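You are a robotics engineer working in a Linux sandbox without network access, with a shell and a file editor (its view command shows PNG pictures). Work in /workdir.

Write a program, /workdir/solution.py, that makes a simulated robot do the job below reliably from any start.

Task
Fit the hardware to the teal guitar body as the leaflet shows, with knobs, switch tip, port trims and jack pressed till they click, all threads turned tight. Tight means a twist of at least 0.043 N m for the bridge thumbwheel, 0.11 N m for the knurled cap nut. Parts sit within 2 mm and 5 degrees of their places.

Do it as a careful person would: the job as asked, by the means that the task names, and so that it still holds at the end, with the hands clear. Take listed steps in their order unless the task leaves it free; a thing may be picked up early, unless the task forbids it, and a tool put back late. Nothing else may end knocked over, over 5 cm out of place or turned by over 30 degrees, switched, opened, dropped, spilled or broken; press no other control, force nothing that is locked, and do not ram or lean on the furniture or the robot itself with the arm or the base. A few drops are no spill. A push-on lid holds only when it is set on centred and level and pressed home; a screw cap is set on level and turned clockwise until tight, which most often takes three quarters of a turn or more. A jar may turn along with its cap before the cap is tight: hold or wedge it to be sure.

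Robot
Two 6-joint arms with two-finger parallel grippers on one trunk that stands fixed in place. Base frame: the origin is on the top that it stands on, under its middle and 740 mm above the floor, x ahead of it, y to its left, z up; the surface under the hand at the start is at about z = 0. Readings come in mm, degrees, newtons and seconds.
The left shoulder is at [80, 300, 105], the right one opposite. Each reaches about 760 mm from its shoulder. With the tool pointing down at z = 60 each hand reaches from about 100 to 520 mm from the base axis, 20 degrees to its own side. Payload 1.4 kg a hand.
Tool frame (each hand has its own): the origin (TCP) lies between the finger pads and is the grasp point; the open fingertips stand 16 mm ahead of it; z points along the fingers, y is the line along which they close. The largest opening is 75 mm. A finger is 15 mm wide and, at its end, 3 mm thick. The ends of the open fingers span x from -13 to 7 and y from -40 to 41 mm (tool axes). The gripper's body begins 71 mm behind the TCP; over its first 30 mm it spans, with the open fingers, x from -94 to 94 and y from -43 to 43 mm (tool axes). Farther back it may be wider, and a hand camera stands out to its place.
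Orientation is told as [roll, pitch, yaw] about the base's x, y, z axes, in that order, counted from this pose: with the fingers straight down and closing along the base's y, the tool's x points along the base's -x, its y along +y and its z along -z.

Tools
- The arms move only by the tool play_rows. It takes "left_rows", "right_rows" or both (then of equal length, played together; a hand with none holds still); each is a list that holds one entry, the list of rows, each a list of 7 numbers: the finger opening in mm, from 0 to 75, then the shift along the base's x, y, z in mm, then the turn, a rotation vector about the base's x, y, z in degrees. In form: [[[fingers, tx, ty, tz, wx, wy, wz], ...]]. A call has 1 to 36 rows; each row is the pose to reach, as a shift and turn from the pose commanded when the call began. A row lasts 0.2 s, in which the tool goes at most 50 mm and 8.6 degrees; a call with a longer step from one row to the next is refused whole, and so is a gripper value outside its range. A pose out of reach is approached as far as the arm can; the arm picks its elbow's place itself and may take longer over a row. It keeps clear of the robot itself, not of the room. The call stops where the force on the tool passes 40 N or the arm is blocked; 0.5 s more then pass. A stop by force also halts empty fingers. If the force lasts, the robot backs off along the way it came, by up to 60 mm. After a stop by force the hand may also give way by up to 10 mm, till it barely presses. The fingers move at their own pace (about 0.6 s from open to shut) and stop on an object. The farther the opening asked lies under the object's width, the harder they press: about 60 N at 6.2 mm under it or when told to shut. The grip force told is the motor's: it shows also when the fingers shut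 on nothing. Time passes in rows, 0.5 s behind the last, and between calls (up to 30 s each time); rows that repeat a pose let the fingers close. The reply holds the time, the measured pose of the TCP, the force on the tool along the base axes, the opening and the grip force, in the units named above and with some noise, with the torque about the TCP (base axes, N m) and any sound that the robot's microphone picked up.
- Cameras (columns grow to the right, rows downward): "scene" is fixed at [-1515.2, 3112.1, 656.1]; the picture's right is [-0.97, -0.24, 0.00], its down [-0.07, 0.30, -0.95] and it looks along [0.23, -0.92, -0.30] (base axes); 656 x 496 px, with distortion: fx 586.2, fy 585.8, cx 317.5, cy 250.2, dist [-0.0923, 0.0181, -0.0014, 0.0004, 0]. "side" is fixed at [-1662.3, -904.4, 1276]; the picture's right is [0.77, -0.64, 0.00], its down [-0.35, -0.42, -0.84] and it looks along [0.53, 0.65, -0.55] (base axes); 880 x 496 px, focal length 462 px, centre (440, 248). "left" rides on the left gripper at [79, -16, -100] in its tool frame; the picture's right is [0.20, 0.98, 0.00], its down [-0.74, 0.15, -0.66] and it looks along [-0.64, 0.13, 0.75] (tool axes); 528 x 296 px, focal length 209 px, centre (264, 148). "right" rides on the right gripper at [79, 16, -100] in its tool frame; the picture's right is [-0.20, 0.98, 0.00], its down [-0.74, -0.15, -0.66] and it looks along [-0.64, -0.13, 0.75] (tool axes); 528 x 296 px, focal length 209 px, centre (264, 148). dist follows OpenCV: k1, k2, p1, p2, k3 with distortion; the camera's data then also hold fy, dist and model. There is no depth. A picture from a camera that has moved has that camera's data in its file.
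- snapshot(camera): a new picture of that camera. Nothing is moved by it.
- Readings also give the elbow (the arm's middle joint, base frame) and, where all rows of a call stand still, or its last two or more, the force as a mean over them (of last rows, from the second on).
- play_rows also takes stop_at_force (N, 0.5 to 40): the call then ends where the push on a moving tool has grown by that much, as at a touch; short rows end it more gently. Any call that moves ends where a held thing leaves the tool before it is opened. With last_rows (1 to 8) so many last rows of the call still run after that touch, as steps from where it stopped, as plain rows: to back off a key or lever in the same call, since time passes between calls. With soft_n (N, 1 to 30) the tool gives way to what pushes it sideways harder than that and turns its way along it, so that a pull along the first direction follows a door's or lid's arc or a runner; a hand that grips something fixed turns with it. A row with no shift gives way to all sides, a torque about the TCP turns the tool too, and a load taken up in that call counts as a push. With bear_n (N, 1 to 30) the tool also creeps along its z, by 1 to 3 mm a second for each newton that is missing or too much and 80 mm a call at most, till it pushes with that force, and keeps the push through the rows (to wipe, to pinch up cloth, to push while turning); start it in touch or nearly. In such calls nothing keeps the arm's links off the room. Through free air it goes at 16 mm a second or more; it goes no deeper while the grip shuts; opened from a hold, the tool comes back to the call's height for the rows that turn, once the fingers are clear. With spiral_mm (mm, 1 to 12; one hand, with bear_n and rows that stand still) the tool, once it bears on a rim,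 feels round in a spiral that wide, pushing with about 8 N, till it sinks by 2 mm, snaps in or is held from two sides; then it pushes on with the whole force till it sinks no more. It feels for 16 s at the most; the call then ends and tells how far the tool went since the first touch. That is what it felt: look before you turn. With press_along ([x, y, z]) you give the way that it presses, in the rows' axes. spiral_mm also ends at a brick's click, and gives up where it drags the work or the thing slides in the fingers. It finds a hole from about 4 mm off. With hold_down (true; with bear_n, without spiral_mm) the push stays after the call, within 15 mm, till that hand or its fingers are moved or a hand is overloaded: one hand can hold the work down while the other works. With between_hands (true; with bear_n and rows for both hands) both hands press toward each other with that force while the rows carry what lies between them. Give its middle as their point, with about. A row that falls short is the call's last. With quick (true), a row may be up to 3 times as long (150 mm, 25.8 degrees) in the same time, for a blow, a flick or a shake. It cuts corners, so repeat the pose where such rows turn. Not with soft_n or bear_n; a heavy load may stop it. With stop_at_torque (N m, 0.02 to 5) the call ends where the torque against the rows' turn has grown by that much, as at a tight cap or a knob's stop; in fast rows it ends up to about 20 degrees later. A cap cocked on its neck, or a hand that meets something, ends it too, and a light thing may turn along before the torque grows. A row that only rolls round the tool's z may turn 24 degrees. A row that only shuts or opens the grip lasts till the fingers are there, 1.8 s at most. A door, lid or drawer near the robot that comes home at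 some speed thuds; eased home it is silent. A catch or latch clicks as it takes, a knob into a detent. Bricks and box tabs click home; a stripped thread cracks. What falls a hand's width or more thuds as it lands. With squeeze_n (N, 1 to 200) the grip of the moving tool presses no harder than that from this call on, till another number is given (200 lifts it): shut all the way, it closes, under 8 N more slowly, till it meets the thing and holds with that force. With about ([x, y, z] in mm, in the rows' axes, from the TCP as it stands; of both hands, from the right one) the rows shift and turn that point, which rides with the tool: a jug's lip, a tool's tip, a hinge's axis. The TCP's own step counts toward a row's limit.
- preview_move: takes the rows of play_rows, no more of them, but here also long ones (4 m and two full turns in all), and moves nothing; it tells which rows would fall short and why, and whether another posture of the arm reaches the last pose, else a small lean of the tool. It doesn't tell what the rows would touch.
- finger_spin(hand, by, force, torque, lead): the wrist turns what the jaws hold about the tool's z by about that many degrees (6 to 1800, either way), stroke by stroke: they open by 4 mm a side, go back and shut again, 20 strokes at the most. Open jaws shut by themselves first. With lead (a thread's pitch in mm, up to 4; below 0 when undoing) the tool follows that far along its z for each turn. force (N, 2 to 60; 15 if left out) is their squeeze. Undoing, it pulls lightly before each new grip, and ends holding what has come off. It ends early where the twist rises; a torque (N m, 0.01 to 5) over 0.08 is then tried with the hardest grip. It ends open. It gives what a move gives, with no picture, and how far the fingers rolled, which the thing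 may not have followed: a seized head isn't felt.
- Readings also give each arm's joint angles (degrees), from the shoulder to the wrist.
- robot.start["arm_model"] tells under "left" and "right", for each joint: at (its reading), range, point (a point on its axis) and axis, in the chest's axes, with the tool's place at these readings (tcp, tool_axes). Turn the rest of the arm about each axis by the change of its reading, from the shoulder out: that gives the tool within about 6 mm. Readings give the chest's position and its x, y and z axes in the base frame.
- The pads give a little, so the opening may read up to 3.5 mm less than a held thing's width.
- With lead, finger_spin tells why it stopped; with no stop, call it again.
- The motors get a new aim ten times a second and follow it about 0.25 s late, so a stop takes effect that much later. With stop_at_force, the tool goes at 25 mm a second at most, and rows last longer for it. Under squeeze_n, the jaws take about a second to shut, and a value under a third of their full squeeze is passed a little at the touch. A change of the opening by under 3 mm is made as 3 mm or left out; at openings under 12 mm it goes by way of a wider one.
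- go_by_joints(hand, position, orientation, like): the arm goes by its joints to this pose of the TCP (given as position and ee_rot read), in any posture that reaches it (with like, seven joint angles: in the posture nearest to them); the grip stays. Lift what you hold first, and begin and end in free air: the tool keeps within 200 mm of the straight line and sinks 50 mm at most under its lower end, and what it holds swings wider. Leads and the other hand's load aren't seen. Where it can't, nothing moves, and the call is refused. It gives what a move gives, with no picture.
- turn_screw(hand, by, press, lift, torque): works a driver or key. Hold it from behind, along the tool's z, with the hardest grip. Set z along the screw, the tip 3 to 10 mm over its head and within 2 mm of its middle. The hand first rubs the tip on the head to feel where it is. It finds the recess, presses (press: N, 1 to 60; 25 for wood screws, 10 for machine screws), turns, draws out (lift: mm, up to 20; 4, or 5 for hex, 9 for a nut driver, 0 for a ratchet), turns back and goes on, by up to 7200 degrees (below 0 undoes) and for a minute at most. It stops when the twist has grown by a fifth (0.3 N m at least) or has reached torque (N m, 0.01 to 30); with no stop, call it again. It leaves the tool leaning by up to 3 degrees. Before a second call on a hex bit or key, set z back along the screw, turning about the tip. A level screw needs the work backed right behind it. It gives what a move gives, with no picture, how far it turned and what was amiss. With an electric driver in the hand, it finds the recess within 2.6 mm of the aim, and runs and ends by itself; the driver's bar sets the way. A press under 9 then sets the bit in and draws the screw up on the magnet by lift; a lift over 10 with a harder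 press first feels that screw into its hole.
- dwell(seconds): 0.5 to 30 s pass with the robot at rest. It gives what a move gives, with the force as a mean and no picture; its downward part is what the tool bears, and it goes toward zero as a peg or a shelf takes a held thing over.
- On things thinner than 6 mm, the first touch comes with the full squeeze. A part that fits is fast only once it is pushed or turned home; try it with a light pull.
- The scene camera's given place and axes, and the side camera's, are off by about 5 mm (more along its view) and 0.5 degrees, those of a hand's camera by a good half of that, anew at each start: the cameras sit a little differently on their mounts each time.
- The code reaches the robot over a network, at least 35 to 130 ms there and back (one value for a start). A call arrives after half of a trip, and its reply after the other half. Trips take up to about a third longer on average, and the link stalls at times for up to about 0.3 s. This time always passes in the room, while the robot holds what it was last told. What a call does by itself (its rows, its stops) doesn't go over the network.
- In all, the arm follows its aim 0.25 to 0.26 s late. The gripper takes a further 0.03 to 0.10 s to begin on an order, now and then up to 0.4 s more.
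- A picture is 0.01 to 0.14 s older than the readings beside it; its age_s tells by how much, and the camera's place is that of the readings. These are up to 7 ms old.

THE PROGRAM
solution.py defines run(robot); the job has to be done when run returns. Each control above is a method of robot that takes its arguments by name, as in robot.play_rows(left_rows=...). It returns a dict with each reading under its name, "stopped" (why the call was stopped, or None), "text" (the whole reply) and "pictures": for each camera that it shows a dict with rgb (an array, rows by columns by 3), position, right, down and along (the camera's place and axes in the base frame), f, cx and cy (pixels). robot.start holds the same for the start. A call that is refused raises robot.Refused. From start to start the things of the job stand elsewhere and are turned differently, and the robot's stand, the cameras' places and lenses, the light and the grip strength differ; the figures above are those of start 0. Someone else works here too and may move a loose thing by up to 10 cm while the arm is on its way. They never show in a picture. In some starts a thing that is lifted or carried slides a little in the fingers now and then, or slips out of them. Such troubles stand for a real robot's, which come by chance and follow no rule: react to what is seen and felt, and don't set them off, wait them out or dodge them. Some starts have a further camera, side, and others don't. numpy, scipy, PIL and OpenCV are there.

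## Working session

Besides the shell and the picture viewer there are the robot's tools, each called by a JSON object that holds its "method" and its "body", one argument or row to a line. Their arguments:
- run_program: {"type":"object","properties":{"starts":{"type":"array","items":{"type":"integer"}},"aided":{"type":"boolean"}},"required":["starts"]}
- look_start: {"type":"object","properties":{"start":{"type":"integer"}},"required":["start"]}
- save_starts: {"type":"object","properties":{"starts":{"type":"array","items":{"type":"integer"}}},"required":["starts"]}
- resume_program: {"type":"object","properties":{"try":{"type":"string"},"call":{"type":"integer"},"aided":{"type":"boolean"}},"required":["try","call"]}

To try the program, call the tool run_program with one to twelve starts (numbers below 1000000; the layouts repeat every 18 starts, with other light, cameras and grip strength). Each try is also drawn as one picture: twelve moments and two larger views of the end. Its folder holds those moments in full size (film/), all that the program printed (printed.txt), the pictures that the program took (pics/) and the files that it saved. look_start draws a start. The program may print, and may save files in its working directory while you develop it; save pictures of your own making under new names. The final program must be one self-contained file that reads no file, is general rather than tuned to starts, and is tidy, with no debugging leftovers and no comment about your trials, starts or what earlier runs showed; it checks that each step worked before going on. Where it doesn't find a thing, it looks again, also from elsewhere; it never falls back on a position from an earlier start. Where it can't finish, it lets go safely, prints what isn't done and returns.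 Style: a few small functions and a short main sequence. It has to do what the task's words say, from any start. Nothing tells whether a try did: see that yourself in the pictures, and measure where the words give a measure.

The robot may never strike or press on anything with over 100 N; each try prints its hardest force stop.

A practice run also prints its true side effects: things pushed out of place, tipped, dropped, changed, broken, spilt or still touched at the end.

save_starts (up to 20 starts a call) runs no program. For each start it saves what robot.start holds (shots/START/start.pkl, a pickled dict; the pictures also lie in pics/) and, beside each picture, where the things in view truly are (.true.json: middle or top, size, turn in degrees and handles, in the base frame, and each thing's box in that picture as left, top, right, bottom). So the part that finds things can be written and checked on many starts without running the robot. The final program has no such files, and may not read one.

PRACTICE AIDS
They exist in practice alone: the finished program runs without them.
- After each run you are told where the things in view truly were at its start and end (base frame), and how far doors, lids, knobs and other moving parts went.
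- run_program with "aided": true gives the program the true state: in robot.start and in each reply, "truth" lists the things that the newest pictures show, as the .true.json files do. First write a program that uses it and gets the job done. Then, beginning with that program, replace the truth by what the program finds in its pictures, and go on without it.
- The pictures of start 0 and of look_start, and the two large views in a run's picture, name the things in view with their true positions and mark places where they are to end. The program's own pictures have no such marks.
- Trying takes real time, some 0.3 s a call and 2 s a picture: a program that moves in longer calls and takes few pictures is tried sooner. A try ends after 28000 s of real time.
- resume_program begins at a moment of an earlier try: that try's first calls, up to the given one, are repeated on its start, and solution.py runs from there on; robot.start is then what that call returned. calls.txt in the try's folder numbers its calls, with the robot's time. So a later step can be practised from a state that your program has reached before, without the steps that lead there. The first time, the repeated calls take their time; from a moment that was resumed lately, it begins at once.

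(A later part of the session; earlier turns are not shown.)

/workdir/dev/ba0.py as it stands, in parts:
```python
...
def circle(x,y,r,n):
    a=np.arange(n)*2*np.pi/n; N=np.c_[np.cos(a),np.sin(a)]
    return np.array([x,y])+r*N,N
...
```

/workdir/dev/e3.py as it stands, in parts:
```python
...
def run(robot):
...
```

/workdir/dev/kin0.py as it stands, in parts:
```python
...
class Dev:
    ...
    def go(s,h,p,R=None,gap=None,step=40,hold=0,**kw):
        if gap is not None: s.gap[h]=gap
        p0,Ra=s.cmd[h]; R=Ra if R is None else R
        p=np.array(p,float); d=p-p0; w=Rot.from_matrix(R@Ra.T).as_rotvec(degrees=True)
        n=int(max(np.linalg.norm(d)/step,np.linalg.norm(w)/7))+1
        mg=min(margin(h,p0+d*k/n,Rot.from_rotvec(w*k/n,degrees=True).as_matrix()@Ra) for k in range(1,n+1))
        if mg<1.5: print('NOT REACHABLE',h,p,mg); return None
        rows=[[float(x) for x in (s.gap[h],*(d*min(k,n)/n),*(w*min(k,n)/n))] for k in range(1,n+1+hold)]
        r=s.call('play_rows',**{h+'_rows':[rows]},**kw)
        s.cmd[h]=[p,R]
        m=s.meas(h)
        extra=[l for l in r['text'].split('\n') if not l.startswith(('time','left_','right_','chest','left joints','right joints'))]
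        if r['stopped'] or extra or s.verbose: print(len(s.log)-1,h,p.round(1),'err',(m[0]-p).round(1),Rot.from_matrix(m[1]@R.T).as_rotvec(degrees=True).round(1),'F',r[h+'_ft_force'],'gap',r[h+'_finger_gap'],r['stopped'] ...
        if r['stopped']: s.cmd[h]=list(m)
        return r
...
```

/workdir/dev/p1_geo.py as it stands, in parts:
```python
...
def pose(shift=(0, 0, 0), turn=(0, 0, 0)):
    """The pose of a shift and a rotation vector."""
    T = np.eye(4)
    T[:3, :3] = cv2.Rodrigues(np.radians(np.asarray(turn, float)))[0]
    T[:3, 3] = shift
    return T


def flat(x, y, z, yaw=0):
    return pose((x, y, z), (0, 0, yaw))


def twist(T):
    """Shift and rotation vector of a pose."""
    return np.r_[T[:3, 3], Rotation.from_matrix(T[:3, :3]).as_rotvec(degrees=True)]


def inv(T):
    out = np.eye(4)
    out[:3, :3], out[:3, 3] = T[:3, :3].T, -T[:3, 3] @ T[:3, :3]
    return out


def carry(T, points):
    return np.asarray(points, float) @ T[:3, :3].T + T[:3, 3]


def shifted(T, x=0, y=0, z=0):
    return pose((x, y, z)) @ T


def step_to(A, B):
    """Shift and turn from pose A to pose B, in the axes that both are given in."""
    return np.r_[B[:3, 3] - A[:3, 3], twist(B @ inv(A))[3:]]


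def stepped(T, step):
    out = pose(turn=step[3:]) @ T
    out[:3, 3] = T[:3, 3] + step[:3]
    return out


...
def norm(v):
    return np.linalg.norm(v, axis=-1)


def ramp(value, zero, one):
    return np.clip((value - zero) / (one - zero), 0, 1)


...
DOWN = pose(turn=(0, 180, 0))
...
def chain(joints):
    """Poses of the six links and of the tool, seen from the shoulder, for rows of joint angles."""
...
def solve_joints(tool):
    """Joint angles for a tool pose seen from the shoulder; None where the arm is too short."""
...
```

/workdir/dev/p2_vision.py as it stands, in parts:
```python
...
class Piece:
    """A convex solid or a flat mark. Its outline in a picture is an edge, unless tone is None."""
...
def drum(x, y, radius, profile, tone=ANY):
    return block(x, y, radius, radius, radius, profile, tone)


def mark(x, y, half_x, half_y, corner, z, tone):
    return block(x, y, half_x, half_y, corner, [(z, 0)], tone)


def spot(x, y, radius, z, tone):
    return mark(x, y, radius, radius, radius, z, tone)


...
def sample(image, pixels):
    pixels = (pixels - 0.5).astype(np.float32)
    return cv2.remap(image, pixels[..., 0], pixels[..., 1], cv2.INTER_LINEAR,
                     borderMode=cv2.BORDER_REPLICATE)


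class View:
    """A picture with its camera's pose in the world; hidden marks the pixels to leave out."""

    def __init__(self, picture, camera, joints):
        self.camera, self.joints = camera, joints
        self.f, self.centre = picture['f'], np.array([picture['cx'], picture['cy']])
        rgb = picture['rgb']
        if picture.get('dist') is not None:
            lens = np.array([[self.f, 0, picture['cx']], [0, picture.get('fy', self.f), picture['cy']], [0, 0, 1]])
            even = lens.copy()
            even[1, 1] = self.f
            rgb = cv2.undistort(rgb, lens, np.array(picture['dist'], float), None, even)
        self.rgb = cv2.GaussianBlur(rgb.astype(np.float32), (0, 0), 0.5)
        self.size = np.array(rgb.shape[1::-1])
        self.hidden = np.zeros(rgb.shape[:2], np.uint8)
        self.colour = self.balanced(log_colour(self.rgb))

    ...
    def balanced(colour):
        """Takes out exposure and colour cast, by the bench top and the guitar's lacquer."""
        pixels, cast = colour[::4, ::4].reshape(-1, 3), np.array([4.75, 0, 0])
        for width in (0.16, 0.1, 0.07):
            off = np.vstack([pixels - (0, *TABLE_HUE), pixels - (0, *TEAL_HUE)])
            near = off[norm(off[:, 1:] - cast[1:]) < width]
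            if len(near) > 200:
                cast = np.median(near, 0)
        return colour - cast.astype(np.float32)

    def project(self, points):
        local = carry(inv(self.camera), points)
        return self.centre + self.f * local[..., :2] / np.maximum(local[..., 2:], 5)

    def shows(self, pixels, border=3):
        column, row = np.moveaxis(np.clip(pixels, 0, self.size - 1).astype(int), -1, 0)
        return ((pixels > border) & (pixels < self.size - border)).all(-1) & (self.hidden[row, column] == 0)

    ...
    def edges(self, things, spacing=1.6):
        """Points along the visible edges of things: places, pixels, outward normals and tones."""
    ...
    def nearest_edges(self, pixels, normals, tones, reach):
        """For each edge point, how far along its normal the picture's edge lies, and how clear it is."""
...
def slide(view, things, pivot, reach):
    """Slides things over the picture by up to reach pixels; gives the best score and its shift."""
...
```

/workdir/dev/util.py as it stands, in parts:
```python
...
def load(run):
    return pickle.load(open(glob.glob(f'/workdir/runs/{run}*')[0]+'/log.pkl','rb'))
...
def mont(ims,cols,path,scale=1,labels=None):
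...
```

```bash
cd /workdir/dev && python - <<'E'
exec(open('p1_geo.py').read())
import pickle
np.set_printoptions(precision=2,suppress=True,linewidth=200)
def read_pose(r,h):
    T=np.eye(4);T[:3,:3]=Rotation.from_euler('xyz',r[h+'_ee_rot'],degrees=True).as_matrix();T=T@DOWN;T[:3,3]=r[h+'_position'];return T
def cam(p):
    T=np.eye(4);T[:3,:3]=Rotation.from_matrix(np.array([p['right'],p['down'],p['along']]).T).as_matrix();T[:3,3]=p['position'];return T
from util import load
for run in('005_start2','005_start6','005_start13','006_start9','006_start2'):
    L=load(run)
    for h in('left','right'):
        M=[(read_pose(L[i-1][2],h),cam(r['pictures'][h]),L[i-1][2][h+'_joint angles']) for i,(n,k,r) in enumerate(L) if n=='snapshot' and h in r['pictures']]
        if not M: continue
        A=np.vstack([np.c_[T[:3,:3],np.eye(3)] for T,C,q in M]);b=np.concatenate([C[:3,3]-T[:3,3] for T,C,q in M])
        x=np.linalg.lstsq(A,b,rcond=None)[0]; 
        s=1 if h=='left' else -1
        dq=np.array([solve_joints(shifted(T,-60,-300*s,-105))-np.array([-q[0]*s,q[1],q[3],q[4],(q[5]-90)*s,q[6]*s]) for T,C,q in M])
        print(run,h,x,np.std(A@x-b),'dq',dq.mean(0),dq.std(0), np.median([twist(inv(T)@C)[3:] for T,C,q in M],0))
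E
```

```text
005_start2 left [ 78.77 -16.37 -99.93   0.86  -0.63   0.43] 0.1809236172461106 dq [-0.    0.01 -0.01  0.01 -0.   -0.01] [0.04 0.04 0.07 0.06 0.05 0.05] [-34.32 -27.97  74.74]
005_start2 right [  78.74   16.31 -100.16    0.07   -0.33    0.37] 0.16831366881810242 dq [-0.    0.   -0.01  0.    0.01  0.  ] [0.03 0.06 0.08 0.07 0.06 0.05] [-29.51 -36.27  96.86]
005_start6 left [  78.63  -16.27 -100.17   -1.21    0.26    0.19] 0.15119028905520512 dq [-0.01  0.02 -0.02  0.01  0.02  0.01] [0.05 0.05 0.05 0.06 0.05 0.06] [-34.29 -27.9   74.71]
005_start13 right [  78.64   16.28 -100.4     0.33    0.08    0.  ] 0.1618492969701553 dq [ 0.01  0.01 -0.    0.02  0.    0.  ] [0.04 0.05 0.06 0.06 0.04 0.06] [-29.48 -36.26  96.85]
006_start9 left [  78.66  -16.31 -100.1    -0.64   -0.71    0.22] 0.13667236383128525 dq [-0.01  0.01  0.    0.   -0.01 -0.01] [0.04 0.05 0.05 0.05 0.04 0.05] [-34.4  -27.98  74.69]
006_start9 right [  78.69   16.29 -100.07   -0.29   -0.07    0.39] 0.15269254981602096 dq [ 0.01 -0.01  0.    0.   -0.    0.  ] [0.04 0.06 0.08 0.07 0.05 0.06] [-29.52 -36.26  96.8 ]
006_start2 left [  78.53  -16.36 -100.33    0.92   -0.61    0.02] 0.1694565447187092 dq [-0.01  0.   -0.01  0.01 -0.   -0.01] [0.05 0.04 0.05 0.06 0.05 0.06] [-34.34 -27.97  74.74]
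006_start2 right [  78.73   16.32 -100.06    0.12   -0.31    0.45] 0.16994141472755106 dq [-0.    0.   -0.    0.01 -0.01 -0.01] [0.04 0.05 0.05 0.06 0.06 0.06] [-29.5  -36.26  96.86]
```

```bash
cd /workdir/dev && python - <<'E'
s=open('p2_vision.py').read()
s=s.replace("for width in (0.16, 0.1, 0.07):","for width in (0.26, 0.16, 0.1, 0.07):")
s=s.replace("def __init__(self, picture, camera, joints):\n        self.camera, self.joints = camera, joints","def __init__(self, picture, camera):\n        self.camera = camera")
open('p2_vision.py','w').write(s)
E
cat > p4_gauge.py <<'E'


# ------------------------------------------------------------------------------------ calibration

def twists(poses):
    return np.c_[poses[:, :3, 3], Rotation.from_matrix(poses[:, :3, :3]).as_rotvec(degrees=True)]


def gravity_torques(joints):
    """Roughly what the arm's own weight puts on each joint, in N m."""
    frames = chain(joints)
    masses = ((2, 1.5, (140, 0, 50)), (3, 0.9, (0, 0, -50)), (5, 0.7, (-10, 0, -85)))
    torques = np.zeros((len(frames[0]), 6))
    for link, mass, centre in masses:
        place = frames[link][:, :3] @ np.r_[centre, 1]
        for joint in range(link + 1):
            moment = np.cross(place - frames[joint][:, :3, 3], (0, 0, -0.00981 * mass))
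            torques[:, joint] += (moment * (frames[joint][:, :3, :3] @ AXES[joint])).sum(1)
    return torques


class Gauge:
    """Learns from pictures where an arm's tool and camera truly are at given joint readings.

    Its state holds, per joint, an offset, a give under load, slack taken up by the load and slack
    taken up by the last move; then the errors of the shoulder's and of the camera's pose.
    """
    USUAL = np.r_[np.zeros(6), 0, 0.03, 0.07, 0.05, 0, 0, 0, 0.1, 0, 0.1, 0.15, 0,
                  -0.07, -0.02, 0, 0, -0.04, -0.04, np.zeros(12)]
    SPREAD = np.r_[1, 1, 1.5, 3, 2.5, 3.5, 0.01, 0.04, 0.07, 0.1, 0.4, 0.4, 0.01, 0.1, 0.05, 0.12, 0.15, 0.3,
                   0.04, 0.03, 0.02, 0.02, 0.05, 0.04, 12, 12, 8, 0.3, 0.3, 0.3, 2.5, 2.5, 2.5, 0.25, 0.25, 0.25]
    NOISE = np.diag(np.array([0.35, 0.35, 0.35, 0.09, 0.09, 0.09]) ** 2)

    def __init__(self, shoulder, mount):
        self.shoulder, self.given_mount = shoulder, mount
        self.state, self.doubt = self.USUAL.copy(), np.diag(self.SPREAD ** 2)
        self.sightings, self.finger_sightings = [], []

    def bends(self, joints, ways, state):
        load = gravity_torques(joints)
        return state[:6] + state[6:12] * load + state[12:18] * np.tanh(load / 0.2) + state[18:24] * ways

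    def base(self, state=None):
        state = self.state if state is None else state
        return self.shoulder @ pose(state[24:27], state[27:30])

    def mount(self, state=None):
        state = self.state if state is None else state
        return stepped(self.given_mount, state[30:])

    def tools(self, joints, ways=0, state=None):
        state = self.state if state is None else state
        return self.base(state) @ chain(joints + self.bends(joints, ways, state))[-1]

    def joints_for(self, tool, ways=0):
        """The readings at which the tool truly has this pose; None if it is out of reach."""
        true = solve_joints(inv(self.base()) @ tool)
        return None if true is None else true - self.bends(true - self.state[:6], ways, self.state)[0]

    def camera_doubt(self, joints):
        """How far the camera may be from where it is reckoned, as shifts and turns."""
        cameras = np.array([self.tools(joints, 0, self.state + step)[0] @ self.mount(self.state + step)
                            for step in np.vstack([np.zeros(36), 0.01 * np.eye(36)])])
        slopes = np.array([step_to(cameras[0], camera) for camera in cameras[1:]]) / 0.01
        return np.sqrt(np.diag(slopes.T @ self.doubt @ slopes + self.NOISE))

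    def add(self, joints, ways, camera, certainty):
        """Takes in the camera's pose as a picture gave it; without joints, its pose on the tool."""
        weight = certainty @ np.linalg.inv(np.eye(6) + self.NOISE * (0.2 if joints is None else 1) @ certainty)
        values, vectors = np.linalg.eigh((weight + weight.T) / 2)
        root = (vectors * np.sqrt(values.clip(0))).T
        if joints is None:
            self.finger_sightings.append((camera, root))
        else:
            self.sightings.append((joints, ways, camera, root))

    def misses(self, state):
        mount, rows = self.mount(state), [np.zeros((0, 6))]
        if self.sightings:
            joints, ways, seen, roots = map(np.array, zip(*self.sightings))
            reckoned = self.tools(joints, ways, state) @ mount
            steps = twists(reckoned[:, :3, :3] @ seen[:, :3].transpose(0, 2, 1)[:, :3] @ np.eye(3, 4))
            steps[:, :3] = reckoned[:, :3, 3] - seen[:, :3, 3]
            rows.append(np.einsum('nij,nj->ni', roots, steps))
        rows += [[root @ step_to(seen, mount)] for seen, root in self.finger_sightings]
        return np.vstack(rows)

    def solve(self, rounds=3):
        prior = np.diag(self.SPREAD ** -2.0)
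        for _ in range(rounds):
            misses = self.misses(self.state)
            trust = 1 / np.sqrt(1 + (misses ** 2).sum(1, keepdims=True) / max(15, 3 * np.median((misses ** 2).sum(1))))
            slopes = np.array([((self.misses(self.state + step) - misses) * trust).ravel() / 0.01
                               for step in 0.01 * np.eye(36)]).T
            self.doubt = np.linalg.inv(slopes.T @ slopes + prior)
            self.state -= self.doubt @ (slopes.T @ (misses * trust).ravel() + prior @ (self.state - self.USUAL))
E
cat > lab.py <<'E'
import sys; sys.path.insert(0,'/workdir/dev')
for _f in ('p1_geo','p2_vision','p3_shapes','p4_gauge'):
    exec(compile(open(f'/workdir/dev/{_f}.py').read(),f'/workdir/dev/{_f}.py','exec'))
from util import load,mont
import pickle,time
np.set_printoptions(precision=2,suppress=True,linewidth=200)
SIDE={'left':1,'right':-1}
def read_pose(r,h):
    T=np.eye(4);T[:3,:3]=Rotation.from_euler('xyz',r[h+'_ee_rot'],degrees=True).as_matrix();T=T@DOWN;T[:3,3]=r[h+'_position'];return T
def cam_pose(p):
    T=np.eye(4);T[:3,:3]=Rotation.from_matrix(np.array([p['right'],p['down'],p['along']]).T).as_matrix();T[:3,3]=p['position'];return T
def shots(run,h):
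    """old-style logs: list of dicts with joints, ways, picture"""
    L=load(run);sh=pose((60,300*SIDE[h],105));out=[]
    cmd=read_pose(L[0][2],h);qb=solve_joints(inv(sh)@cmd);qc=qb
    for i,(n,k,r) in enumerate(L):
        if n=='play_rows' and h+'_rows' in k:
            for row in k[h+'_rows'][0]:
                c=stepped(cmd,np.array(row[1:])); q=solve_joints(inv(sh)@c)
                if q is not None: qc=q; qb=np.clip(qb,qc-0.5,qc+0.5)
            cmd=c
        if n=='play_rows': last=r
        if n=='snapshot' and h in r['pictures']:
            out.append(dict(i=i,tag=k.get('tag','body'),q=solve_joints(inv(sh)@read_pose(last,h)),w=(qc-qb)/0.5,pic=r['pictures'][h],gap=last[h+'_finger_gap'],truth=r.get('truth')))
    return Gauge(sh,inv(read_pose(L[0][2],h))@cam_pose(L[0][2]['pictures'][h])),out
def overlay(view,things,centre=None,half=40,scale=5,rgb=None):
    im=np.clip(view.rgb if rgb is None else rgb,0,255).astype(np.uint8)
    if centre is None: x0,y0,x1,y1=0,0,im.shape[1],im.shape[0]
    else:
        c=view.project(np.array(centre,float)); d=norm(np.array(centre)-view.camera[:3,3]); z=carry(inv(view.camera),centre)[2]
        hp=int(half*view.f/z); scale=(2*scale*30)/(2*hp)
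        x0,y0=int(c[0])-hp,int(c[1])-hp;x1,y1=x0+2*hp,y0+2*hp
    M=np.array([[scale,0,-(x0-0.5)*scale-0.5],[0,scale,-(y0-0.5)*scale-0.5]])
    out=cv2.warpAffine(im,M,(int(round((x1-x0)*scale)),int(round((y1-y0)*scale))),flags=cv2.INTER_CUBIC)
    if things:
        P,px,N,t=view.edges(things,spacing=max(5/scale,0.8))
        for (u,v),tt in zip(px,t): cv2.circle(out,(int((u-x0)*scale*8-4),int((v-y0)*scale*8-4)),6,[(255,0,255),(255,0,0),(0,255,0),(0,128,255),(255,255,0),(0,255,255)][tt],-1,cv2.LINE_AA,3)
    return out
E
cat > p3_shapes.py <<'E'
E
python - <<'E'
import pickle,numpy as np,sys
sys.path.insert(0,'/workdir/dev')
V,m=pickle.load(open('/workdir/tmp/ba0.pkl','rb')); print(np.round(m,2).tolist())
E
```

```text
[-8.24, 2.19, 36.09, 20.12, -8.24, -82.95, 36.08, 20.12, -104.6, 50.86, 12.88, 76.5, 109.46, 68.1, 12.21, 101.32, 28.57, 16.32, 86.2, -16.06, 12.24, -147.16, 66.2, 7.52]
```

```bash
cd /workdir/dev && cat > shapefit.py <<'E'
from lab import *
def shapefit(make,params,items,rounds=(3,2,2,1.5,1.5,1.5),cam_sd=(0.5,0.1),free=None,show=True,bias_sd=0.1):
    """params: name->(value, sd). items: list of dict(view, group) ; group: dict(T, sd(6))"""
    names=list(params); p0=np.array([params[k][0] for k in names],float); sd=np.array([params[k][1] for k in names],float); p=p0.copy()
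    groups=[]; 
    for it in items:
        if not any(it['group'] is g for g in groups): groups.append(it['group']); it['group']['x']=np.zeros(6); it['group']['T0']=it['group']['T']
        it.setdefault('cam0',it['view'].camera); it.setdefault('c',np.zeros(6))
    n=len(p); N=n+6*len(groups)+1; bias=0
    for reach in rounds:
        mk=lambda v:make(type('P',(),dict(zip(names,v))))
        shape=mk(p); D=[[(b.points-a.points)/0.01 for a,b in zip(shape,mk(p+0.01*e))] for e in np.eye(n)]
        D=[np.array([d[k] for d in D]) for k in range(len(shape))]
        coded=[Piece(s.points,None if s.tone is None else 100+k,s.solid) for k,s in enumerate(shape)]
        obs=[]
        for it in items:
            v=it['view'];g=it['group'];T=g['T']
            P,px,Nn,code=v.edges([(coded,T)],1.2)
            if len(P)<4: obs.append(None); continue
            k=code-100; tones=np.array([shape[j].tone for j in k])
            off,clear=v.nearest_edges(px,Nn,tones,reach)
            loc=carry(inv(v.camera),P); pull=(np.c_[Nn,-(Nn*loc[:,:2]).sum(1)/loc[:,2]]*v.f/loc[:,2:])@v.camera[:3,:3].T
            J=np.zeros((len(P),N)); Pl=carry(inv(T),P); pl=pull@T[:3,:3]
            for j in set(k):
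                m=k==j; near=norm(Pl[m][:,None]-shape[j].points[None]).argmin(1)
                J[m,:n]=np.einsum('pnk,nk->np',D[j][:,near],pl[m])
            gi=n+6*[g is h for h in groups].index(True)
            J[:,gi:gi+6]=np.c_[pl,np.radians(np.cross(Pl,pl))]; J[:,-1]=1
            Jc=-np.c_[pull,np.radians(np.cross(P-v.camera[:3,3],pull))]
            obs.append((J,Jc,off-bias,clear,k))
        pri=np.r_[sd,np.concatenate([g['sd'] for g in groups]),bias_sd]**-2.0; x=np.r_[p-p0,np.concatenate([g['x'] for g in groups]),bias]
        pc=np.repeat(cam_sd,3)**-2.0; d=np.zeros(N); dc=[np.zeros(6) for _ in items]
        for width in (reach/2,reach/3,reach/4,reach/4):
            H=np.diag(pri);b=-pri*x;st=[]
            for it,o,c in zip(items,obs,dc):
                if o is None: st.append(None); continue
                J,Jc,off,clear,k=o; w=6*clear/(1+((off-J@d-Jc@c)/width)**2)**2
                A=np.linalg.inv(Jc.T@(Jc*w[:,None])+np.diag(pc));B=Jc.T@(J*w[:,None]);gc=Jc.T@(w*off)-pc*it['c']
                H=H+J.T@(J*w[:,None])-B.T@A@B; b=b+J.T@(w*off)-B.T@A@gc; st.append((A,B,gc))
            d=np.linalg.solve(H,b); dc=[np.zeros(6) if s is None else s[0]@(s[2]-s[1]@d) for s in st]
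        p+=d[:n];bias+=d[-1]
        for j,g in enumerate(groups): g['x']+=d[n+6*j:n+6*j+6]; g['T']=g['T0']@pose(g['x'][:3],g['x'][3:])
        for it,c in zip(items,dc): it['c']=it['c']+c; it['view'].camera=stepped(it['cam0'],it['c'])
    if show:
        cov=np.sqrt(np.diag(np.linalg.inv(H)))
        print(' '.join(f'{k}={v:.2f}'+(f'(±{c:.1f})' if c>0.15 else '') for k,v,c in zip(names,p,cov)),'bias %.2f'%bias)
        R=np.concatenate([o[2]-o[0]@d-o[1]@c for o,c in zip(obs,dc) if o]);C=np.concatenate([o[3] for o in obs if o]);K=np.concatenate([o[4] for o in obs if o])
        print(' support/mad per piece:',' '.join(f'{j}:{np.mean(C[K==j]*(abs(R[K==j])<0.8)):.2f}/{np.median(abs(R[K==j])):.2f}' for j in sorted(set(K))))
    return dict(zip(names,p)),mk(p)
E
cat > t_body.py <<'E'
from shapefit import *
from ba0 import fitcam
V,m=pickle.load(open('/workdir/tmp/ba0.pkl','rb'))
def make(p):
    S=[mark(0,0,p.cx,p.cy,p.cr,0,WARM),mark(p.nx,p.ny,p.cx,p.cy,p.cr,p.nz,WARM),mark(p.sx,p.sy,p.shx,p.shy,p.sr,p.sz,WARM),
      spot(p.ax,p.ay,p.ar,p.az,WARM),spot(p.bx,p.by,p.br,p.bz,WARM),spot(p.dx,p.dy,p.ar,p.dz,WARM),spot(p.jx,p.jy,p.jr,p.jz,WARM)]
    for s in(1,-1):
        S+=[drum(p.px0+s*p.px,p.py,p.pfr,[(0,0),(p.pfh,0)],WARM),drum(p.px0+s*p.px,p.py,p.pr,[(p.pfh,0),(p.ph,0)],ANY),
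            drum(p.tx0+s*p.tx,p.ty,p.tfr,[(0,0),(p.tfh,0)],WARM),drum(p.tx0+s*p.tx,p.ty,p.tr,[(p.tfh,0),(p.th,0)],ANY)]
    return S
P=dict(cx=(35.7,1),cy=(19.9,1),cr=(3,.5),nx=(0,1),ny=(-84,.001),nz=(0,.01),sx=(-95,2),sy=(48,2),shx=(12.8,1),shy=(75.6,1),sr=(3,.5),sz=(0,.01),ax=(116,2),ay=(65,2),ar=(12.2,1),az=(0,.01),bx=(108,2),by=(26,2),br=(16.2,1),bz=(0,.01),dx=(93,2),dy=(-18,2),dz=(0,.01),jx=(-137,2),jy=(63,2),jr=(7.5,1),jz=(0,.01),
 px0=(0,2),px=(37,2),py=(44,3),pfr=(5.5,1),pfh=(1,1),pr=(2,1),ph=(13,2),tx0=(0,2),tx=(41,2),ty=(100,3),tfr=(6.5,1),tfh=(1,1),tr=(2.5,1),th=(13,2))
g=dict(T=np.eye(4),sd=[1e-3]*6); items=[]
for p in V:
    if p['rms']>0.2: continue
    C=np.eye(4);C[:3,:3]=p['cam'][1];C[:3,3]=(p['cam'][0]-[m[0],m[1],0])*0.9865
    items.append(dict(view=View(p,C),group=g))
from util import ortho
ims=[]
for it in items:
    v=it['view']; X=np.stack(np.broadcast_arrays(np.arange(70,-70,-.35)[:,None],np.arange(130,-30,-.35)[None],np.array(0.)),-1); px=v.project(X)
    o=sample(v.rgb,px); o[~v.shows(px)|(o.max(-1)<60)]=np.nan; ims.append(o)
o=np.nanmedian(ims,0); cv2.imwrite('../tmp/a.png',cv2.resize(o,None,fx=2,fy=2)[...,::-1].astype(np.uint8))
pickle.dump(items,open('../tmp/items.pkl','wb'))
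E
python t_body.py 2>&1 | tail -3
```

```text
(no output)
```

View /workdir/tmp/a.png

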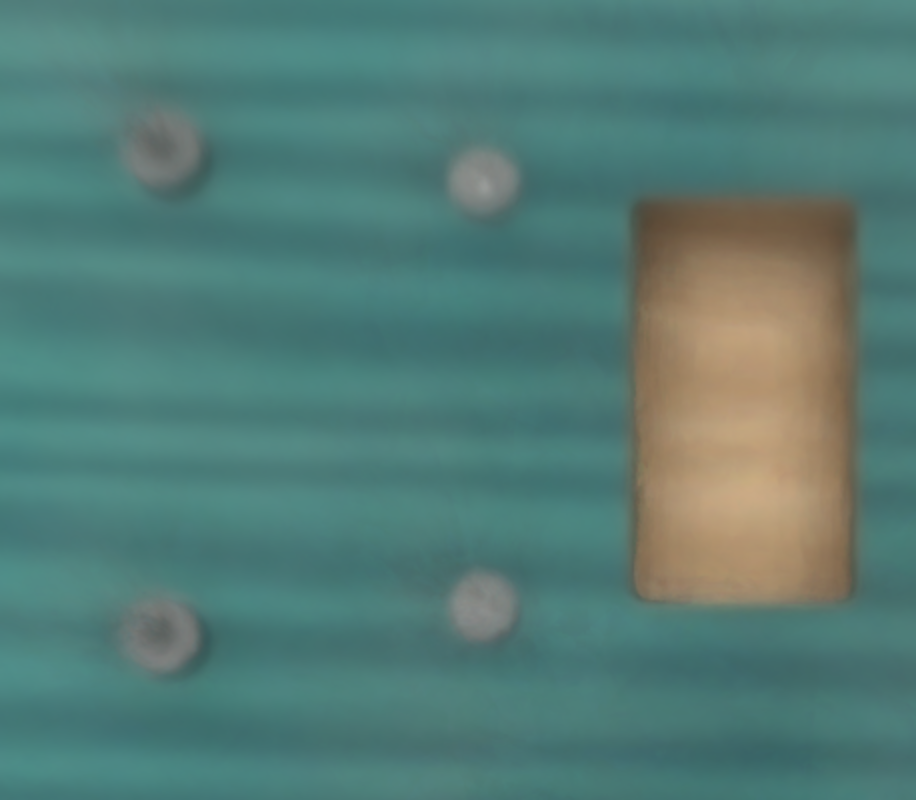

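```bash
cd /workdir/dev && python - <<'E'
s=open('t_body.py').read()
s=s[:s.index('from util import ortho')]
s=s.replace("py=(44,3),pfr=(5.5,1)","py=(45,3),pfr=(6,1)").replace("ty=(100,3),tfr=(6.5,1),tfh=(1,1)","ty=(101,3),tfr=(7,1),tfh=(2,1)").replace("cr=(3,.5)","cr=(2,.5)").replace("sr=(3,.5)","sr=(2,.5)")
s+='''
items=items[::2]
r,S=shapefit(make,P,items,cam_sd=(3,1))
items.sort(key=lambda it:norm(it['view'].camera[:3,3]-(0,70,0)))
mont([overlay(it['view'],[(S,np.eye(4))] if k%2 else None,(0,72,0),62,7) for it in items[:6] for k in(0,1)],4,'../tmp/a.png')
'''
open('t_body.py','w').write(s)
E
time python t_body.py
```

```text
cx=35.73 cy=20.00 cr=3.57 nx=0.00 ny=-84.00 nz=-0.00 sx=-95.09 sy=48.03 shx=12.83 shy=75.67 sr=5.35 sz=0.02 ax=116.18 ay=65.10 ar=12.34 az=0.00 bx=108.12 by=26.07 br=16.37 bz=0.01 dx=93.17 dy=-17.95 dz=0.01 jx=-137.17 jy=63.09 jr=7.67 jz=0.01 px0=-0.00 px=37.00 py=44.98 pfr=6.13 pfh=2.31 pr=2.22 ph=14.67 tx0=-0.05 tx=42.00 ty=100.03 tfr=7.15 tfh=3.37 tr=3.00 th=14.77 bias -0.12
 support/mad per piece: 0:0.85/0.13 1:0.84/0.10 2:0.80/0.12 3:0.70/0.12 4:0.75/0.12 5:0.74/0.13 6:0.44/0.18 7:0.56/0.30 8:0.52/0.50 9:0.50/0.23 10:0.57/0.40 11:0.50/0.33 12:0.57/0.45 13:0.52/0.21 14:0.66/0.33
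real	0m5.180s
user	0m5.880s
sys	0m0.500s
```

View /workdir/tmp/a.png

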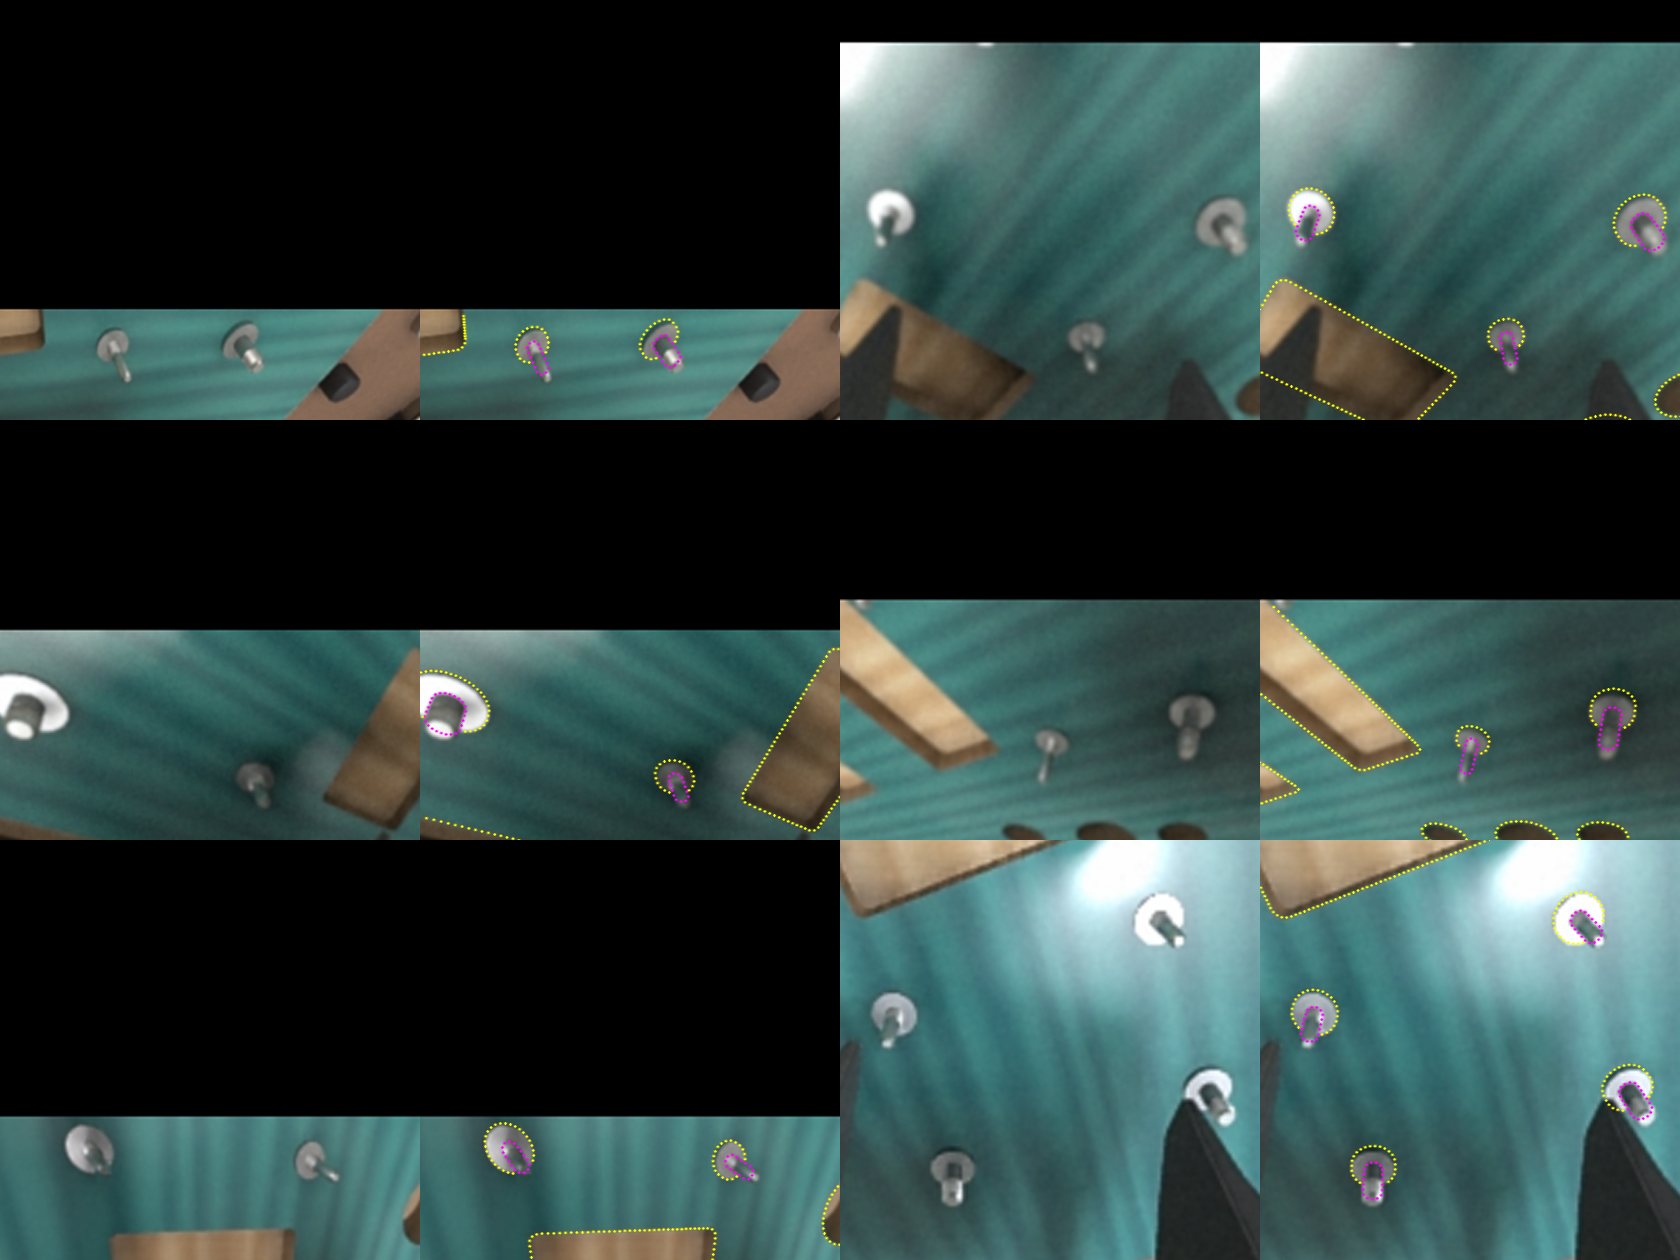

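```bash
cd /workdir/dev && sed -i 's/ph=(13,2)/ph=(18,2)/; s/th=(13,2)/th=(18,2)/; s/cr=(2,.5)/cr=(3,.2)/; s/sr=(2,.5)/sr=(5,.3)/' t_body.py && sed -i 's/\[(p.pfh,0),(p.ph,0)\],ANY/[(p.pfh,0),(p.ph-1.5,0),(p.ph,p.pc)],ANY/; s/\[(p.tfh,0),(p.th,0)\],ANY/[(p.tfh,0),(p.th-1.5,0),(p.th,p.tc)],ANY/; s/ px0=(0,2)/ pc=(.5,.5),tc=(.5,.5),px0=(0,2)/' t_body.py && python t_body.py
cat > p3_shapes.py <<'E'


BODY_TOP = 40
POSTS, STUDS = [(x, 45) for x in (37, -37)], [(x, 100) for x in (42, -42)]
BODY = ([mark(0, y, 35.7, 20, 3, 0, WARM) for y in (0, -84)] + [mark(-95, 48, 12.8, 75.6, 5, 0, WARM)]
        + [spot(x, y, radius, 0, WARM) for x, y, radius in ((116.1, 65.1, 12.3), (108.1, 26, 16.3), (93.1, -18, 12.3), (-137.1, 63, 7.6))]
        + [piece for x, y in POSTS for piece in (drum(x, y, 6.1, [(0, 0), (2.2, 0)], WARM), drum(x, y, 2, [(2.2, 0), (17, 0)], None))]
        + [piece for x, y in STUDS for piece in (drum(x, y, 7.1, [(0, 0), (3.2, 0)], WARM), drum(x, y, 3, [(3.2, 0), (17, 0)], None))])
E
cat > t_cal.py <<'E'
from lab import *
def warm_teal(c):
    return ramp(c[...,1],-0.15,0.1),ramp(c[...,1],-0.15,-0.3)
def find_body(view,guess):
    """coarse: returns camera correction"""
    best=(0,None)
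    for dz in(-12,0,12):
        T=shifted(guess,z=dz); sc,sh=slide(view,[(BODY,T)],T[:3,3]+(-20,30,0),26)
        if sc>best[0]: best=(sc,shifted(T,*sh))
    return best
def finger_mask(view):
    view.hidden[150:,60:480]=1; view.hidden[100:][view.rgb[100:].max(-1)<60]=1
def calibrate(run,h,by,verbose=True,nmax=99):
    G,S=shots(run,h); B=flat(350,by+6,BODY_TOP); res=[]
    for s in [s for s in S if s['tag']=='body'][:nmax]:
        C=G.tools(s['q'],s['w'])[0]@G.mount(); v=View(s['pic'],C); finger_mask(v); d=G.camera_doubt(s['q'])
        T=B
        if d[3:].max()>0.5:
            sc,T=find_body(v,B)
            if T is None: continue
        fr=pose(C[:3,3]); m=fit(v,[(BODY,T)],fr,3*d,(10,7,5,3,2,1.5) if d[3:].max()>0.5 else (4,2.5,1.5,1.5))
        Ct=B@inv(m.move@T)@C
        if verbose: print(s['i'],'doubt',d,'sup %.2f'%m.support,m.count,step_to(C,Ct))
        if m.support>0.45 and m.count>150: G.add(s['q'],s['w'],Ct,m.certainty); G.solve(2)
    G.solve(); return G,S,B
if __name__=='__main__':
    out={}
    for run,by in(('006_start2',1),('006_start9',101)):
        for h in SIDE:
            t=time.time();G,S,B=calibrate(run,h,by,run=='006_start2' and h=='right'); print(run,h,len(G.sightings),'t',round(time.time()-t,1),'chi',(G.misses(G.state)**2).sum(1).round());print(G.state.reshape(6,6)[[0,4,5]].ravel(),'\n sd',np.sqrt(np.diag(G.doubt))[30:])
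E
python t_cal.py
```

```text
cx=35.73 cy=19.99 cr=3.53 nx=-0.01 ny=-84.00 nz=-0.00 sx=-95.10 sy=48.02 shx=12.83 shy=75.67 sr=5.42 sz=0.02 ax=116.17 ay=65.09 ar=12.33 az=0.00 bx=108.11 by=26.06 br=16.36 bz=0.01 dx=93.16 dy=-17.95 dz=0.01 jx=-137.18 jy=63.08 jr=7.67 jz=0.01 pc=0.56 tc=0.68 px0=-0.01 px=36.99 py=44.98 pfr=6.16 pfh=2.25 pr=2.13 ph=19.51 tx0=-0.07 tx=42.00 ty=100.01 tfr=7.15 tfh=3.40 tr=3.00 th=19.00 bias -0.12
 support/mad per piece: 0:0.85/0.13 1:0.84/0.10 2:0.80/0.12 3:0.70/0.12 4:0.75/0.12 5:0.74/0.13 6:0.44/0.18 7:0.55/0.31 8:0.61/0.45 9:0.50/0.23 10:0.59/0.35 11:0.50/0.33 12:0.64/0.39 13:0.52/0.21 14:0.76/0.24
006_start2 left 14 t 1.8 chi [6. 2. 5. 2. 3. 6. 3. 2. 2. 2. 0. 2. 1. 1.]
[-0.26 -0.37  0.46  0.8   1.07  0.98  4.6  -6.41 -0.16 -0.11 -0.64 -0.02 -0.45  0.55 -2.65  0.25  0.13 -0.02] 
 sd [0.27 0.57 0.66 0.06 0.06 0.24]
106 doubt [17.8  14.61 11.13  2.68  4.05  2.99] sup 0.08 619 [ 34.87  71.75 -12.86   2.68  -4.58   3.18]
108 doubt [15.89 14.79 12.74  3.38  2.79  3.66] sup 0.82 522 [-6.37  4.16 -1.57  4.78 -2.79  2.95]
110 doubt [2.42 1.71 1.45 0.27 0.26 0.16] sup 0.84 451 [ 0.65 -0.51  1.04  0.07 -0.05  0.12]
112 doubt [3.17 2.87 2.88 0.37 0.3  0.24] sup 0.74 430 [-4.54 -1.34 -2.48 -0.12  0.12 -0.12]
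114 doubt [0.63 0.81 0.58 0.16 0.14 0.12] sup 0.81 477 [-0.5  -0.79 -0.13  0.07 -0.11  0.04]
116 doubt [1.67 1.13 0.68 0.24 0.26 0.13] sup 0.68 476 [-1.28  0.01 -0.04 -0.06  0.07  0.01]
118 doubt [0.77 0.58 0.54 0.14 0.13 0.11] sup 0.83 408 [-1.24 -0.62 -0.98  0.24 -0.13  0.06]
120 doubt [0.56 0.6  0.47 0.14 0.13 0.1 ] sup 0.84 366 [-1.15 -0.16  0.49 -0.09  0.12  0.06]
122 doubt [0.74 0.68 0.58 0.16 0.17 0.14] sup 0.78 524 [ 0.19 -0.2   0.51 -0.04  0.1   0.01]
124 doubt [0.66 0.66 0.62 0.16 0.16 0.11] sup 0.84 289 [-0.54  0.4   1.02  0.23 -0.05 -0.04]
126 doubt [0.47 0.48 0.44 0.12 0.12 0.1 ] sup 0.84 421 [ 0.09  0.56  0.6  -0.1   0.16  0.18]
128 doubt [0.47 0.46 0.42 0.11 0.11 0.1 ] sup 0.84 460 [-0.22 -0.11 -0.61  0.07 -0.05  0.07]
130 doubt [0.42 0.52 0.46 0.12 0.11 0.1 ] sup 0.83 433 [-0.15 -0.23 -0.26  0.14  0.09  0.14]
132 doubt [0.48 0.52 0.43 0.13 0.13 0.1 ] sup 0.85 419 [ 0.03 -0.85  0.18  0.19  0.16  0.1 ]
006_start2 right 13 t 1.8 chi [3. 4. 3. 1. 3. 2. 3. 0. 3. 4. 1. 3. 2.]
[ -0.07  -0.38  -0.95  -4.26   0.06   3.19 -21.82  -3.51   3.4    0.27   0.03  -0.01   3.01  -2.29   1.83   0.06   0.1    0.04] 
 sd [0.27 0.58 0.71 0.05 0.06 0.24]
006_start9 left 14 t 1.8 chi [ 3.  4.  5.  2.  5. 10.  0.  1.  2.  2.  0.  2.  3.  4.]
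[ 0.25  0.08  0.01  0.8  -1.84 -0.57  3.53 -1.98  0.66  0.31 -0.74  0.02 -0.35  1.66 -2.38  0.16  0.17 -0.03] 
 sd [0.21 0.55 0.59 0.04 0.05 0.24]
006_start9 right 13 t 1.7 chi [ 1.  2.  2.  1.  1.  2.  5. 13.  8.  2.  1.  2.  1.]
[ 0.18  0.01 -0.88  1.45 -1.01  2.5  -0.13 -1.9  -2.69 -0.07 -0.62  0.02 -4.55 -0.19  6.64  0.27 -0.01 -0.02] 
 sd [0.28 0.54 0.78 0.06 0.06 0.24]
```

```bash
cd /workdir/dev && cat > t_cal2.py <<'E'
from t_cal import *
out={}
for run,by in(('006_start2',1),('006_start9',101)):
    for h in SIDE:
        G,S,B=calibrate(run,h,by,False)
        for s in S: s['C']=G.tools(s['q'],s['w'])[0]@G.mount(); s['mount']=G.mount()
        out[run[-1],h]=S
pickle.dump(out,open('../tmp/cal.pkl','wb'))
E
python t_cal2.py; cat > t_parts0.py <<'E'
from t_cal import *
D=pickle.load(open('../tmp/cal.pkl','rb'))
def views(k,h,tag):
    out=[]
    for s in D[k,h]:
        if s['tag']==tag: v=View(s['pic'],s['C']); finger_mask(v); out.append(v)
    return out
def upright(v,X,half,n=310):
    z=np.array(X,float)-v.camera[:3,3];z/=norm(z);x=np.cross(z,[0,0,1.]);x/=norm(x);y=np.cross(z,x);s=np.linspace(-half,half,n)
    px=(v.project(np.array(X)+s[None,:,None]*x+s[:,None,None]*y)-.5).astype(np.float32)
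    return cv2.remap(v.rgb,px[...,0],px[...,1],cv2.INTER_CUBIC).clip(0,255).astype(np.uint8)
if __name__=='__main__':
    ims=[]
    for k,h,tag,X,half in(('2','right','black',(283,-317,12),48),('9','right','silver',(291,-142,12),48),('2','right','wheel',(399,-371,23),50),('9','right','tip',(316,-328,25),40)):
        ims+=[upright(v,X,half) for v in views(k,h,tag)[:6]]
    mont(ims,6,'../tmp/a.png')
E
python t_parts0.py
```

```text
(no output)
```

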